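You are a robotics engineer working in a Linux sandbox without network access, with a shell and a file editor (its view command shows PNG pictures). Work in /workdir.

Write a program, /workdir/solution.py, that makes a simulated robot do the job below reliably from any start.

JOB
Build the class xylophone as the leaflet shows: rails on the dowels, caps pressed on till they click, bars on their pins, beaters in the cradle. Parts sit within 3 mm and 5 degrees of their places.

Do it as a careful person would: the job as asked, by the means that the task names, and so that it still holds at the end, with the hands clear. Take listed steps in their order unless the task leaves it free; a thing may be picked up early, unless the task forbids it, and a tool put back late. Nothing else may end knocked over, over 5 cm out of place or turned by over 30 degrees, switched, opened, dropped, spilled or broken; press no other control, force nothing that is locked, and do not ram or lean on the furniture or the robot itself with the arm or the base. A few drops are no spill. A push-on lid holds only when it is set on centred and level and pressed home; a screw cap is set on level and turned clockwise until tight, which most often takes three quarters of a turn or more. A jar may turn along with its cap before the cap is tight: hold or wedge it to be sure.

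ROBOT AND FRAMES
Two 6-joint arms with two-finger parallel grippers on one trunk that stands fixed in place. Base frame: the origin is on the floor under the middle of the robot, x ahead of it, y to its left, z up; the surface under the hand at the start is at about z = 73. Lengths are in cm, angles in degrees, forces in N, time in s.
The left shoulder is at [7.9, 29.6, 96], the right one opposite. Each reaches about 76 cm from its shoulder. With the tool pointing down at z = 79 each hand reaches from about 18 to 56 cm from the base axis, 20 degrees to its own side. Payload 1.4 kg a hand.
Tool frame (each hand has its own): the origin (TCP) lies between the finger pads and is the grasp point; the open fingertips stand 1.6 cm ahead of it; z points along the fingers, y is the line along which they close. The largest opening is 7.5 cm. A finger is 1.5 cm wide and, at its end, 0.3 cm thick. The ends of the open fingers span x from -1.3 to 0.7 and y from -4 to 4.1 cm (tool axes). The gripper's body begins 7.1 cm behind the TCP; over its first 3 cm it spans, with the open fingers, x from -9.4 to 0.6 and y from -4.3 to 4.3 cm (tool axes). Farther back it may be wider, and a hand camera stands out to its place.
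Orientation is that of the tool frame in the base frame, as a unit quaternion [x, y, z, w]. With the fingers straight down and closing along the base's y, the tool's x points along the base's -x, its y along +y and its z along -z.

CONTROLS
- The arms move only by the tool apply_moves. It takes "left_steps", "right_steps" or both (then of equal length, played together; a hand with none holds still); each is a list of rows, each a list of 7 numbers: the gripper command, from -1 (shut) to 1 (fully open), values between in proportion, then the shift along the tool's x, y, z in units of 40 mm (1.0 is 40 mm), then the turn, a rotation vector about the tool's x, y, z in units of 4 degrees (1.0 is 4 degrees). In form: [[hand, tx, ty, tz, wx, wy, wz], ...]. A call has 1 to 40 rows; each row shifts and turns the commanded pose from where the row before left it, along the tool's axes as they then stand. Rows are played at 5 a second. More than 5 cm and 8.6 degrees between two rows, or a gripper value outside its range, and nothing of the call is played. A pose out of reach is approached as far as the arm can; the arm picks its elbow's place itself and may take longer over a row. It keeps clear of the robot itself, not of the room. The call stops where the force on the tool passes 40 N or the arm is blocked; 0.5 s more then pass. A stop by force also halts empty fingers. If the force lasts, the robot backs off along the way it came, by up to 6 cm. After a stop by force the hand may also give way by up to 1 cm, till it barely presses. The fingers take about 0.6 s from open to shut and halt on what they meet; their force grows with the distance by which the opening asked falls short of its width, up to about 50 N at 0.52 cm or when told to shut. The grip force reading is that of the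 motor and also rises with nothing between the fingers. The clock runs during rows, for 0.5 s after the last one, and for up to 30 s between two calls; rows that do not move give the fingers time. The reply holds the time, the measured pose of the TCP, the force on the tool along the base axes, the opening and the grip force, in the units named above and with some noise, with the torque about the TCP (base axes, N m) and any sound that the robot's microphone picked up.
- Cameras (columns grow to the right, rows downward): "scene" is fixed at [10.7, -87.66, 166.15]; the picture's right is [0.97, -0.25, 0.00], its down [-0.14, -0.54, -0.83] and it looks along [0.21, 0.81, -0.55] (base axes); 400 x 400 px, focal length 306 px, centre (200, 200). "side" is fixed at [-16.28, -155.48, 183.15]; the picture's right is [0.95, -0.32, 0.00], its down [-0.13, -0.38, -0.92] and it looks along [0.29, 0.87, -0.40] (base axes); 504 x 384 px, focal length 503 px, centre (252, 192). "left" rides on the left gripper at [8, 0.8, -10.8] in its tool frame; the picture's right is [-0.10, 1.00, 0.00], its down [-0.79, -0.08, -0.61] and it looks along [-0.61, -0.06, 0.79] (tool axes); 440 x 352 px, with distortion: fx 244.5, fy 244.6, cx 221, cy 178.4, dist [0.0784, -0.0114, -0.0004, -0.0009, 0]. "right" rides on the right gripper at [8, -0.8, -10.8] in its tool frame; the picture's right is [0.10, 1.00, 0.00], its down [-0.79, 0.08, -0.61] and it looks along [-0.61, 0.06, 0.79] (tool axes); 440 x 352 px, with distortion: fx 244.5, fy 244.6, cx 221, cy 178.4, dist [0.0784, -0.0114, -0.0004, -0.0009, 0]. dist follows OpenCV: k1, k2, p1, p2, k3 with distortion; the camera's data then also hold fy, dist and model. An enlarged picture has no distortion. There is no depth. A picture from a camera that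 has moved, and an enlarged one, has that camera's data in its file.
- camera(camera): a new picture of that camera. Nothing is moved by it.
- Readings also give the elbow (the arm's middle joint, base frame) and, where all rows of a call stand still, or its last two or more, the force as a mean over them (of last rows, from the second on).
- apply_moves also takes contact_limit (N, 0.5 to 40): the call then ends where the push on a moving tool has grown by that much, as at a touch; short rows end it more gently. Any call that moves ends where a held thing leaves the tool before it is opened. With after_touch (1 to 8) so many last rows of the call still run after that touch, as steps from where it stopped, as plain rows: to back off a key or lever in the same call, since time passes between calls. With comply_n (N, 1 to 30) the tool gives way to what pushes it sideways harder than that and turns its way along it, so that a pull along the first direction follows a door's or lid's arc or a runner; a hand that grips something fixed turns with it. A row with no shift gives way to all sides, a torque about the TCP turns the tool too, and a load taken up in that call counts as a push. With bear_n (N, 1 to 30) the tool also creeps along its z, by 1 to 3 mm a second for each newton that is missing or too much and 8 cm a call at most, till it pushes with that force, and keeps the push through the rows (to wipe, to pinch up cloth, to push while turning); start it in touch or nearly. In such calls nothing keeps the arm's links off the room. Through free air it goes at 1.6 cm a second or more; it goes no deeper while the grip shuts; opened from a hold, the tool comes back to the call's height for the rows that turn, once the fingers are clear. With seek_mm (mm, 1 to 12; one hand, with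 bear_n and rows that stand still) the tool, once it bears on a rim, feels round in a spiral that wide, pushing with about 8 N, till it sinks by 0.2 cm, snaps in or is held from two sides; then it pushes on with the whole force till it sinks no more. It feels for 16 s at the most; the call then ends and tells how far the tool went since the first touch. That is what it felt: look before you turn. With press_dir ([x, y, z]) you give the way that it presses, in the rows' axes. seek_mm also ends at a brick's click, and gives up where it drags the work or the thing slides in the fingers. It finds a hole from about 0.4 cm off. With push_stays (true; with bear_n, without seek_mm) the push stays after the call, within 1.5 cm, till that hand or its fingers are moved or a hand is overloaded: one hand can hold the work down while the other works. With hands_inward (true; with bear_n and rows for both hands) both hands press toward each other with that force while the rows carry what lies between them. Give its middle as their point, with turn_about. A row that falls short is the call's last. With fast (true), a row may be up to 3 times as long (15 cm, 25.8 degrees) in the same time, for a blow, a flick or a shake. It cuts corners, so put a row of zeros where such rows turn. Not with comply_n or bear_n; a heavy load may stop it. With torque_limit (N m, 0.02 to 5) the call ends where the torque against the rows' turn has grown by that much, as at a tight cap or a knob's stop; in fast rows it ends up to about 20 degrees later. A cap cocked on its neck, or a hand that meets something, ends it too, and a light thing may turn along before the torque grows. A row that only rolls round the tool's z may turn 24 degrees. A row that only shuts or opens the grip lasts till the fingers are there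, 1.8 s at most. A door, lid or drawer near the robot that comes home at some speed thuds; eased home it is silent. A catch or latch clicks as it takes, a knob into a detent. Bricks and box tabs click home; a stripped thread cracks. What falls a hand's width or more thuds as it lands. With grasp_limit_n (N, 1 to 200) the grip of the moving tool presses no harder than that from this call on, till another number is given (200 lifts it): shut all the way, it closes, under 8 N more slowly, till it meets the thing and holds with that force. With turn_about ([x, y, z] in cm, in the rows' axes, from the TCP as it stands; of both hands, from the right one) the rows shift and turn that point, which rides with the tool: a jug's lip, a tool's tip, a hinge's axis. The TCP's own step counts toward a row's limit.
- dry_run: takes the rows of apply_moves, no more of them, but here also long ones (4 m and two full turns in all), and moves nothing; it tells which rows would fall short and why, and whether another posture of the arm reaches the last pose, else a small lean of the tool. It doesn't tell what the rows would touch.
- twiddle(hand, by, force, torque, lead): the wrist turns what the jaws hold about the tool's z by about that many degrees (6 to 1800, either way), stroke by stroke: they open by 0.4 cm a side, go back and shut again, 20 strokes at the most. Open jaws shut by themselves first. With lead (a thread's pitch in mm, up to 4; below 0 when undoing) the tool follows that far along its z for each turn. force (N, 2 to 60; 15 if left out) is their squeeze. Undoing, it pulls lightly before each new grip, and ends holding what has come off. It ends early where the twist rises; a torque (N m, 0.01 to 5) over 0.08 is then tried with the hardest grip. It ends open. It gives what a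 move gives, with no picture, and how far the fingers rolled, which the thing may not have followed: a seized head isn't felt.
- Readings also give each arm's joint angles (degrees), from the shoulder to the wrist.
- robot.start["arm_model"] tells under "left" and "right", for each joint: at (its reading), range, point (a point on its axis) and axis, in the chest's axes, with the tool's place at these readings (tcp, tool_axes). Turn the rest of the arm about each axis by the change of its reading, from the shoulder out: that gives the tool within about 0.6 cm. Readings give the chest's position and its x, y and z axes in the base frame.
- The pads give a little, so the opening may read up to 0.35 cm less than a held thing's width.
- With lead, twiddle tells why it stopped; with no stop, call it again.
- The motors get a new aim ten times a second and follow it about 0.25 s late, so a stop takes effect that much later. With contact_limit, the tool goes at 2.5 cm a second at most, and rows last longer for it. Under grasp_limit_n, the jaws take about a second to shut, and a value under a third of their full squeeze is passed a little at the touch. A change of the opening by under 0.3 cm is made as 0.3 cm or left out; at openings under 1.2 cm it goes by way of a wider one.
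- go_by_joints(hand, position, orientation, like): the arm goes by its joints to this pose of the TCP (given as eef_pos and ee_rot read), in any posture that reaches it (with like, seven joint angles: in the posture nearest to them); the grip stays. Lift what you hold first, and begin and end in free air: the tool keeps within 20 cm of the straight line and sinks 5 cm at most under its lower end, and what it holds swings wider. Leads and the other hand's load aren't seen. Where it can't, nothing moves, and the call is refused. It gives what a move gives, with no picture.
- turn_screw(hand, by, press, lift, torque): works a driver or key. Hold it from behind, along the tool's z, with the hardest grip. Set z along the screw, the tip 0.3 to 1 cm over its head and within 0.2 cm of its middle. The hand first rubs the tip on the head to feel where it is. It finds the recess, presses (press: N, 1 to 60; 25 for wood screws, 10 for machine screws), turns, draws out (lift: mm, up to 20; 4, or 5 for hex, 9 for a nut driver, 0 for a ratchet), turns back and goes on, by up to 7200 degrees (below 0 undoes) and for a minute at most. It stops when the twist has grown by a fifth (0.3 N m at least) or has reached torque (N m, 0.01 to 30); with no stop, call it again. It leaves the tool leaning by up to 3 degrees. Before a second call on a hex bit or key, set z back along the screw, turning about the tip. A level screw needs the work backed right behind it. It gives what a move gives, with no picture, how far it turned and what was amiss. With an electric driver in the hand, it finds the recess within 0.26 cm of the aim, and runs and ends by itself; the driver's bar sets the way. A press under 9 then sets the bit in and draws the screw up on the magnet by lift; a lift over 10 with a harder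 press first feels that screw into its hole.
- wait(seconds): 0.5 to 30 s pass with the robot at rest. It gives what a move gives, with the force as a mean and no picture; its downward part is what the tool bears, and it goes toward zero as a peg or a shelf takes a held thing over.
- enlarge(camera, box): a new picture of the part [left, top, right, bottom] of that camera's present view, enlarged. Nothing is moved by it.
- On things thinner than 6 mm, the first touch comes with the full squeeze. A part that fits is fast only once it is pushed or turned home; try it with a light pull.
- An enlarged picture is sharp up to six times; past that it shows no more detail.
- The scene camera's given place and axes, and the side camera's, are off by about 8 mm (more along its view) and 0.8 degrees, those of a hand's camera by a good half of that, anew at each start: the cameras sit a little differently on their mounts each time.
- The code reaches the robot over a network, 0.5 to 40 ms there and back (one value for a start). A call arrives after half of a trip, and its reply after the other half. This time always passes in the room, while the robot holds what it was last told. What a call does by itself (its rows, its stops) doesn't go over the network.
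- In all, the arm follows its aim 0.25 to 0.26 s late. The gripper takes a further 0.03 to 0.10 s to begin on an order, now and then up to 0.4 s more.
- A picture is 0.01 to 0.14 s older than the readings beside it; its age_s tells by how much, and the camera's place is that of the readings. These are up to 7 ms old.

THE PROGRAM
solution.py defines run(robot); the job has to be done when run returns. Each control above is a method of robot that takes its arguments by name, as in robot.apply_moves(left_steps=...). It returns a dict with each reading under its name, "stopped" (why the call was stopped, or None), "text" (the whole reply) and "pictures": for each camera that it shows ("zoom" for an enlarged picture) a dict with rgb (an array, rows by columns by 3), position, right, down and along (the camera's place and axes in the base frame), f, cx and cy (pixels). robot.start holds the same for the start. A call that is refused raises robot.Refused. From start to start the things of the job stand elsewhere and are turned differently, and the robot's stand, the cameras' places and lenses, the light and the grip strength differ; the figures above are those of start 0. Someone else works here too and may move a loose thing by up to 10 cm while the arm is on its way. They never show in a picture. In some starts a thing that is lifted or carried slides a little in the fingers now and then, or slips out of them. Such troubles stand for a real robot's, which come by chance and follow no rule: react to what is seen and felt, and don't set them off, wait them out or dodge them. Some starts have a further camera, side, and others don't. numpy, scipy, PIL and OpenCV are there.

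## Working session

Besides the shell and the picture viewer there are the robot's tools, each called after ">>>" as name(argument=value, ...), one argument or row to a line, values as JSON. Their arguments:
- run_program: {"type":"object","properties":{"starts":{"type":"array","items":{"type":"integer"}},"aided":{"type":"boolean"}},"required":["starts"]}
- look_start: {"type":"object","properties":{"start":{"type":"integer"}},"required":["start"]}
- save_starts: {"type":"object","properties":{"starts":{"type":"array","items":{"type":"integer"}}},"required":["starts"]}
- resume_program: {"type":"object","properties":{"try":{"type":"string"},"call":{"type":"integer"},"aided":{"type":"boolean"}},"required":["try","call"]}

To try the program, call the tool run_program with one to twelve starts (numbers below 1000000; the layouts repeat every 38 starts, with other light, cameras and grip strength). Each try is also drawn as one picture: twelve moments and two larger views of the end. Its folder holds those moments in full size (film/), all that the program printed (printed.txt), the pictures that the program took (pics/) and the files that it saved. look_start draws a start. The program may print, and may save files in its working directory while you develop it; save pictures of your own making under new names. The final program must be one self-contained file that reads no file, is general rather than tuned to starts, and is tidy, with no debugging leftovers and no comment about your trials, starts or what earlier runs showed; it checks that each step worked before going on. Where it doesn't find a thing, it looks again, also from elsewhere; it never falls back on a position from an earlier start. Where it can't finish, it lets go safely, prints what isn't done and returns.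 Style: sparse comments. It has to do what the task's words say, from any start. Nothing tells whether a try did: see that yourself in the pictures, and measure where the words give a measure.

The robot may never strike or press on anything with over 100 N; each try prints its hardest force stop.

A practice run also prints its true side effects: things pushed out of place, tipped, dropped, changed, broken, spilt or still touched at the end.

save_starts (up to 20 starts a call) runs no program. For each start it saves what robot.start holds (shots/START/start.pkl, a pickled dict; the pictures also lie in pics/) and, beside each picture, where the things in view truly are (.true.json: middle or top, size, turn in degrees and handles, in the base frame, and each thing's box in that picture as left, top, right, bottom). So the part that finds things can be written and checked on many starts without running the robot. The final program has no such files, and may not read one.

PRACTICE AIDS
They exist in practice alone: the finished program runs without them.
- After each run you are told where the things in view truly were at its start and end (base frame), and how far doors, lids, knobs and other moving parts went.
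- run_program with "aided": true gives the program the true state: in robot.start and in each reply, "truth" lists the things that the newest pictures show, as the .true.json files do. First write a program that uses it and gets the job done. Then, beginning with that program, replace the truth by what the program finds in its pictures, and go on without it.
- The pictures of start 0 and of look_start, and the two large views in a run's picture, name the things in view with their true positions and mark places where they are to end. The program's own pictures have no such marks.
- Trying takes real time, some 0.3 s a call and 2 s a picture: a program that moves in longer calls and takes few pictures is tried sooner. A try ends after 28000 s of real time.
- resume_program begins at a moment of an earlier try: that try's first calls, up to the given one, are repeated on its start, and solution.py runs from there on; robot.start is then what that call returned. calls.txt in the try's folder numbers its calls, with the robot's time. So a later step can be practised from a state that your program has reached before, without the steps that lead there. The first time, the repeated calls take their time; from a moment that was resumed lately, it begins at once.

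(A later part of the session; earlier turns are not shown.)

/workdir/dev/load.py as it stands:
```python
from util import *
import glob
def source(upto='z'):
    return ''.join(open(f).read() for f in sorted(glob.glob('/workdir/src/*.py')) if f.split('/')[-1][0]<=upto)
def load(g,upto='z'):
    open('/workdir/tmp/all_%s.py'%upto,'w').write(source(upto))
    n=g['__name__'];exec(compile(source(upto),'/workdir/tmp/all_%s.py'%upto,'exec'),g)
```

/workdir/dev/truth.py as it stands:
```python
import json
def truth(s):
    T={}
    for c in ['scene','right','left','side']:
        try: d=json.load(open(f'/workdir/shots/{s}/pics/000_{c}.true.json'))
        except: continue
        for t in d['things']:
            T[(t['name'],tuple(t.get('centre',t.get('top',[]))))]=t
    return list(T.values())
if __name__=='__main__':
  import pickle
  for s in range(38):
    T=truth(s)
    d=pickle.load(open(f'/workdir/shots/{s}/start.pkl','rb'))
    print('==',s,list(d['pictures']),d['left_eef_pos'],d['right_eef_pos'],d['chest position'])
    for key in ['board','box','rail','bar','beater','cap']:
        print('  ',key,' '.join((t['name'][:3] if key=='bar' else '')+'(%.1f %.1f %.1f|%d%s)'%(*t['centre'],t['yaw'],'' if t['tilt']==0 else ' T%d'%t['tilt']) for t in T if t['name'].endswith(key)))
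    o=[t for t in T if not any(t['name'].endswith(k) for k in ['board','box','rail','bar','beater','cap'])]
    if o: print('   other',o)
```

View /workdir/tmp/m.png

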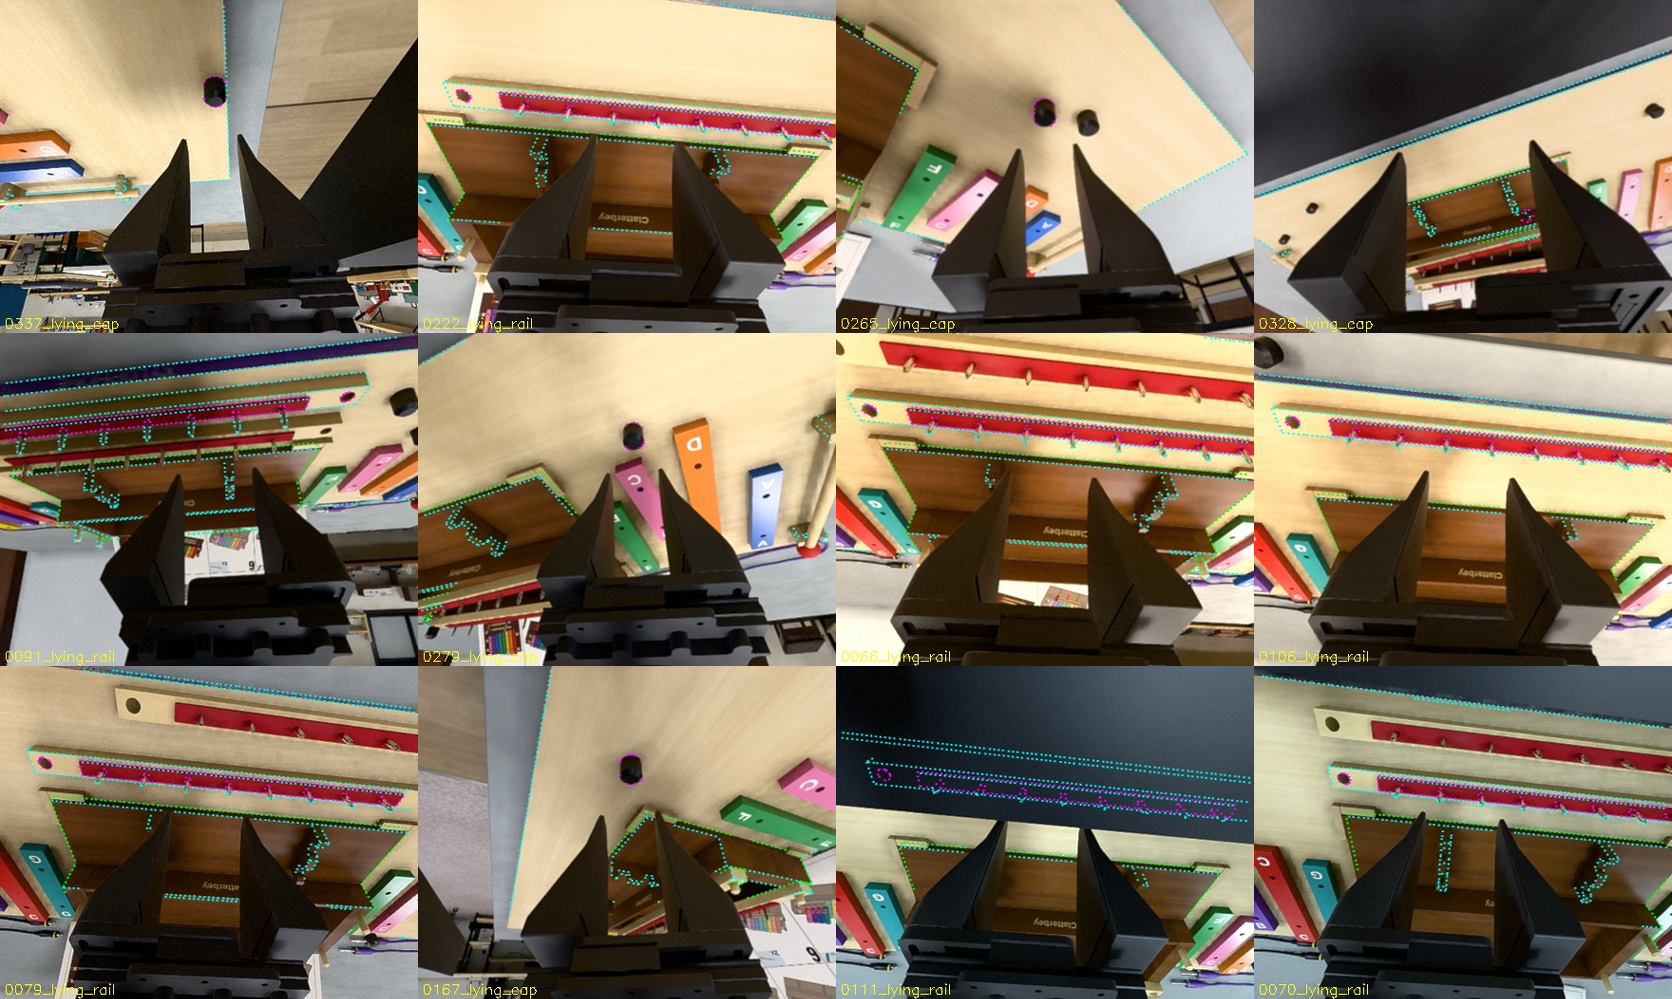

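```bash
cd /workdir; awk -F'[][ ]' '$2>=162 && $2<=176' runs/024_start93/log.txt | grep -v step | cut -c1-200; echo; grep -h "see lying" runs/02[34]*/log.txt | awk '{gsub(/[][]/," "); d=sqrt($7*$7+$8*$8); if(d>0.8) print}' | cut -c1-150 | awk '$6>0.75' | head -20; ls runs/024_start93 | grep -v jpg; cat dev/views.py dev/t34.py; cat dev/fake.py
```

```text
[162 167]   reg r OK 0.87/506 [-0.03  0.03 -0.06] [0.05 0.06 0.03] sd [0.02 0.03 0.02]
[162 167]   see lying rail 0.84/895 [-0.07 -0.05  0.04] [0.17 0.38 0.09] box [ 0.16 -0.05  4.04] tilt 0.4
[162 167] PICK cap right at [ 32.45 -42.79  74.2 ] pitch 30 yaw 15 cost 1.9 open 3.1 to [55.73 -1.3  79.35]
[163 170]   fingers 3.06 -> 3.00
[168 176]   reg r OK 0.64/214 [-0.08 -0.04 -0.06] [-0.26  0.12 -0.08] sd [0.03 0.05 0.04]
[168 176]   see lying cap 0.00/0 [0. 0. 0.] [0. 0. 0.] box [-14.05 -25.79  -0.  ] tilt 0.0
[169 176]   see lying cap 0.87/74 [ 0.1  -0.03  0.02] [-0.02  0.03  0.  ] box [-13.5  -35.     0.02] tilt 0.0
[169 176] TROUBLE the cap has moved
[170 178]   fingers 3.50 -> 3.51
[171 180] PICK cap right at [ 33.   -52.    74.22] pitch 30 yaw 30 cost 1.9 open 3.1 to [55.73 -1.3  79.35]
[172 183]   fingers 3.06 -> 3.00

 22 17    see lying blue 1.00/22  -0.08  0.96  0.01   -0.    0.05 -2.99  box   2.76 35.3   0.01  tilt 0.1
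 62 59    see lying cap 0.87/13   1.13 -0.89  0.05   -1.87 -1.81  0.88  box  -0.81 18.5   1.15  tilt 87.4
 20 16    see lying blue 1.00/19  -0.09  1.03  0.01   -0.01  0.05 -2.71  box   2.82 35.24  0.01  tilt 0.0
 36 18    see lying orange 0.87/62   0.88 -0.24  0.01   -0.03  0.   -0.39  box  -2.56 29.67  0.01  tilt 0.0
 36 18    see lying blue 1.00/25  0.21 0.86 0.01    0.01  0.04 -2.38  box   3.01 35.36  0.01  tilt 0.0
 69 84    see lying teal 0.80/26  0.98 0.01 0.24    6.89  0.67 -0.    box    6.16 -21.45   0.24  tilt 6.9
 26 19    see lying blue 0.98/15  -0.29  0.87  0.42   -0.4  4.6 -1.1  box   2.68 35.2   0.42  tilt 4.6
 50 57    see lying yellow 0.97/28  -0.11 -0.82  0.01   0.01 0.06 2.8   box    2.82 -35.4    0.01  tilt 0.1
calls.txt
film
film.png
joints.txt
log.txt
pics
printed.txt
solution.py
from load import *
import glob,time
load(globals(),'g')
class FA:
    holds=None
    def __init__(s,v):
        s.T,s.eye,s.gap,s.hand=v['T'],v['eye'],v['gap'],v['hand'];s.side=1 if s.hand=='left' else -1
def pic_of(v):
    return Picture(dict(rgb=v['rgb'],f=v['f'],cx=v['centre'][0]+.5,cy=v['centre'][1]+.5,position=[0,0,0],right=X,down=Y,along=Z))
def views(d): return pickle.load(open(d+'/views.pkl','rb'))
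from truth import truth
def true_kit(d):
    V=views(d);s=int(d.split('start')[1])%38
    Ts=[t for v in V for t in v['truth']]+truth(s);Ts=[t for t in Ts if 'yaw' in t]
    kit=Kit();kit.T=V[-1]['kit'];b=[t for t in Ts if 'beater' in t['name']]
    B=flat(round((b[0]['centre'][0]-.95-3.9)/5)*5+3.9,round((min(t['centre'][1] for t in b)+max(t['centre'][1] for t in b))/2),74.2)
    for t in Ts:
        n,c,yaw=t['name'],np.array(t['centre']),t['yaw']*DEG
        kind=n.split()[0] if n.endswith('bar') else n.split()[-1]
        c=apply(kit.T@inv(B),c)
        if any(p.kind==kind and p.T is not None and np.linalg.norm(p.T[:2,3]-c[:2])<1.5 for p in kit.parts): continue
        p=next((p for p in kit.parts if p.kind==kind and p.T is None),None)
        if p is None: continue
        z=74.2 if t['foot_top_z'][0]>73.6 else 73.
        p.T=flat(c[0]-.85,c[1],c[2]) if kind=='beater' else flat(c[0],c[1],z,yaw+(kind in BARS)*90*DEG);p.tilt=t['tilt']
    return kit
RUNS=sorted(glob.glob('/workdir/runs/02[12]_*'))
from views import *
np.set_printoptions(precision=1,suppress=True,linewidth=200)
def one(d):
    tk=true_kit(d);kit=Kit();kit.T=tk.T;e=Eyes(kit);t0=time.time();out=[]
    for i,v in enumerate(views(d)):
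        a=FA(v);p=pic_of(v);a.photo=lambda *k:p;e.look=lambda arm:[p]
        old=[q.T is not None for q in kit.parts];e.scan(a)
        for q,o in zip(kit.parts,old):
            if q.T is not None and not o:
                c=[r for r in tk.parts if r.kind==q.kind and r.T is not None];r=min(c,key=lambda r:np.linalg.norm(r.T[:3,3]-q.T[:3,3]))
                dd=q.T[:3,3]-r.T[:3,3];dy=wrap(yaw_of(q.T)-yaw_of(r.T),np.pi)/DEG*(q.kind!='cap');tilt=np.arccos(min(q.T[2,2],1))/DEG
                if np.abs(dd).max()>.35 or abs(dy)>2.5 or tilt>3 or i>5: out.append('%s@%d %s y%.0f t%.0f/%d'%(q.kind,i,dd,dy,tilt,r.tilt))
    return '%s %.0fs missing %s | %s'%(d[-8:],time.time()-t0,[q.kind for q in kit.parts if q.T is None],'; '.join(out))
if __name__=='__main__':
    import multiprocessing as mp
    for r in mp.Pool(2).imap(one,[d for d in RUNS if len(sys.argv)<2 or d.split('start')[1] in sys.argv]): print(r,flush=True)
from load import *
import time
from truth import truth
def kit_from(G,Ts):
    globals().update({k:v for k,v in G.items() if not k.startswith('__')})
    kit=Kit();b=[t for t in Ts if 'beater' in t['name']]
    kit.T=flat(round((b[0]['centre'][0]-.95-3.9)/5)*5+3.9,round(np.mean([t['centre'][1] for t in b])),74.2)
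    for t in Ts:
        n,c,yaw=t['name'],t['centre'],t['yaw']*DEG
        kind=n.split()[0] if n.endswith('bar') else n.split()[-1]
        p=next((p for p in kit.parts if p.kind==kind and p.T is None),None)
        if p is None: continue
        z=74.2 if t['foot_top_z'][0]>73.6 else 73.
        p.T=flat(c[0]-.85,c[1],c[2]) if kind=='beater' else flat(c[0],c[1],z,yaw+(kind in BARS)*90*DEG)
    return kit
class Rob:
    Refused=Exception
    def go_by_joints(s,**k): raise Exception
    def __init__(s,k): s.start=pickle.load(open(f'/workdir/shots/{k}/start.pkl','rb'))
if __name__=='__main__':
  load(globals(),'f')
  for k in map(int,sys.argv[1:]):
    kit=kit_from(globals(),truth(k));r=Rob(k);arms=[Arm(r,h) for h in('left','right')];t0=time.time();out=[]
    for kind,place in kit.steps():
        ps=[p for p in kit.parts if p.kind==kind and p.place is None and p.T is not None]
        if not ps: out.append(kind+'?');continue
        tg=kit.T@place@ps[0].turns
        for it in range(4):
            ms=[(plan(kit,arms,p,tg),p) for p in ps];ms=[m for m in ms if m[0]]
            if not ms: out.append(kind+' FAIL');ps[0].T=tg[0];ps[0].place=place;break
            m,p=min(ms,key=lambda m:m[0].cost);T=m.target@m.grip
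            a=m.arm
            try:
                a.q=a.cal.joints(tool([27,46*a.side,96]));route(kit,a,shifted(p.T@m.grip,Z*HOVER))
                a.q=a.cal.joints(shifted(p.T@m.grip,Z*HOVER));a.holds=p;a.grip=m.grip;a.gap=a.opening=p.width
                route(kit,a,shifted(T,Z*(p.guide+2)));e=''
            except Trouble: e='NOWAY'
            a.holds=None
            out.append('%s:%s%d/%.1f%s'%(kind[:3],m.arm.hand[0],np.arcsin(-T[2,0])/DEG,m.cost,e));p.T=m.target
            if np.abs(tg-m.target).max((1,2)).min()<1e-6: p.place=place;break
            out[-1]+='>'
    print(k,kit.T[:2,3],'%.0fs'%(time.time()-t0),' '.join(out))
```

```bash
cd /workdir; awk -F'[][ ]' '$2>=84 && $2<=112' runs/024_start78/log.txt | cut -c1-170; for d in runs/02[34]*; do grep "reg . OK" $d/log.txt | awk -v d=$d '{s=$0; gsub(/[][]/," "); m=sqrt($7*$7+$8*$8+$9*$9); a=sqrt($10*$10+$11*$11+$12*$12); if($1>110 && (m>0.4||a>1.0)) print substr(d,10), s}' | cut -c1-130| head -5; done
```

```text
[84 108]   reg l OK 0.85/90 [-0.07 -0.09  0.  ] [-0.    0.17 -0.07] sd [0.08 0.08 0.05]
[85 108]   see lying beater 0.97/60 [0.12 0.04 0.  ] [ 0.    0.01 -0.06] box [ 0.12 40.24  1.9 ] tilt 0.0
[85 108]    missing []
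[85 108] PICK rail left at [34.86 -2.56 74.19] pitch 35 yaw -0 cost 3.0 open 4.6 to [61.75 -2.5  78.2 ]
[86 110]   fingers 4.59 -> 4.61
[91 116]   reg l OK 0.80/384 [-0.06  0.14  0.45] [-0.53  2.15 -0.27] sd [0.03 0.05 0.05]
[91 116]   see lying rail 0.74/552 [ 0.05 -0.01  0.14] [-0.91  0.73 -1.12] box [-18.59  -0.07   0.13] tilt 1.2
[91 116]   see lying rail 0.84/258 [-0.41 -0.13  0.4 ] [ 0.06  2.06 -0.07] box [-18.96   0.12   0.4 ] tilt 2.1
[91 116] LOSE cap
[91 116] LOSE cap
[93 120]      step z 78.47 [-0.2   0.15 -0.03] [0.67 0.31 0.08] F [-2.  3.  2.] | aim [ 0.09  1.75 -0.02 -1.79 -0.09  0.77] went [-0.06  0.94  0.04 -0.79  0.03  0.33]
[94 121]      step z 77.92 [-0.13  0.06 -0.11] [0.65 0.29 0.05] F [-2.  2.  3.] | aim [ 0.09  1.77 -0.02 -1.93 -0.42  0.47] went [ 0.04  1.16  0.   -1.19  0.02  0.02]
[95 122]      step z 77.82 [0.01 0.03 0.23] [ 0.7  -0.08  0.02] F [-2.  3.  5.] | aim [ 0.09  1.41 -0.02 -1.53 -0.5   0.15] went [ 0.01  0.32 -0.   -0.6  -0.26  0.19]
[96 122]      step z 77.82 [0.01 0.01 0.23] [0.67 0.   0.18] F [-3.  4.  5.] | aim [ 0.09  1.2  -0.02 -1.05  0.41 -0.42] went [-0.06  0.06 -0.15  0.2   0.01 -0.21]
[97 123]      step z 77.88 [ 0.23 -0.06  0.29] [ 0.42 -0.91 -0.09] F [ 1. -1.  4.] | aim [ 0.09  0.39  1.12 -2.18  0.45  0.53] went [-0.03 -0.07  0.45 -1.4  -0.33  0.53]
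[98 124]      step z 77.86 [ 0.28 -0.06  0.27] [ 0.32 -1.1   0.07] F [ 1. -2.  5.] | aim [ 0.09  1.17  0.71 -0.31  0.89 -0.71] went [-0.08  0.05  0.1  -0.31 -0.15 -0.12]
[100 124]   reg l OK 0.72/202 [-0.17  0.18  0.  ] [-0.05  0.14 -0.01] sd [0.04 0.04 0.03]
[100 124]   see lying rail 0.77/535 [-0.51  0.32  0.41] [1.03 8.94 1.16] box [-19.1    0.25   0.54] tilt 9.7
[101 125]   fingers 0.00 -> 3.42
[102 127] PUT rail [8.25 0.   4.  ]
[107 133]   reg l OK 0.73/218 [ 0.01 -0.32  0.21] [-0.3  -0.32 -0.05] sd [0.08 0.04 0.05]
[107 133]   see held rail 0.75/416 [ 0.04 -0.   -0.1 ] [-0.45 -7.44  0.19] box [ 8.22 -0.06  7.59] tilt 6.8
[108 135]      step z 84.22 [-0.75  0.33 -0.38] [0.03 0.85 0.15] F [-11.   5.  -1.] | aim [  1.31   6.21 -13.64  14.73   3.68  -1.42] went [  1.03   5.46 -12.22  14.03   
[110 135]   reg l OK 0.72/214 [-0.03 -0.11  0.01] [ 0.04 -0.06 -0.05] sd [0.07 0.04 0.05]
[110 135]   see held rail 0.72/424 [-0.02 -0.    0.03] [-0.17 -1.41 -0.09] box [7.46 0.21 6.83] tilt 0.7
[111 136]      step z 83.86 [-0.05 -0.05  0.01] [ 0.48 -0.32 -0.1 ] F [-5.  2. -1.] | aim [ 0.08  4.43 -6.88  3.7  -0.78  0.55] went [-0.1   3.59 -6.22  3.15 -0.27  0.27]
[112 137]      step z 83.58 [ 0.03 -0.07  0.1 ] [ 0.59 -0.1   0.05] F [-11.   6.   0.] | aim [ 0.08  1.44 -1.13  0.12 -0.49  0.02] went [-0.01  0.77 -0.94  0.44 -0.1  -0.
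start93 [382 400]   reg r OK 0.62/532 [1.13 0.67 1.22] [ 0.99 -1.81 -0.33] sd [0.04 0.03 0.02]
start93 [396 411]   reg r OK 0.67/530 [-1.15  1.04 -0.42] [0.18 0.24 0.64] sd [0.02 0.03 0.03]
start93 [405 419]   reg r OK 0.64/536 [-0.47  0.15 -0.12] [-0.41  0.02  0.35] sd [0.02 0.02 0.02]
start93 [416 428]   reg r OK 0.64/537 [-0.51  0.41 -0.17] [-0.1   0.01  0.22] sd [0.02 0.02 0.02]
start93 [436 446]   reg r OK 0.61/505 [-0.34  0.19 -0.15] [-0.04  0.06  0.2 ] sd [0.02 0.03 0.02]
```

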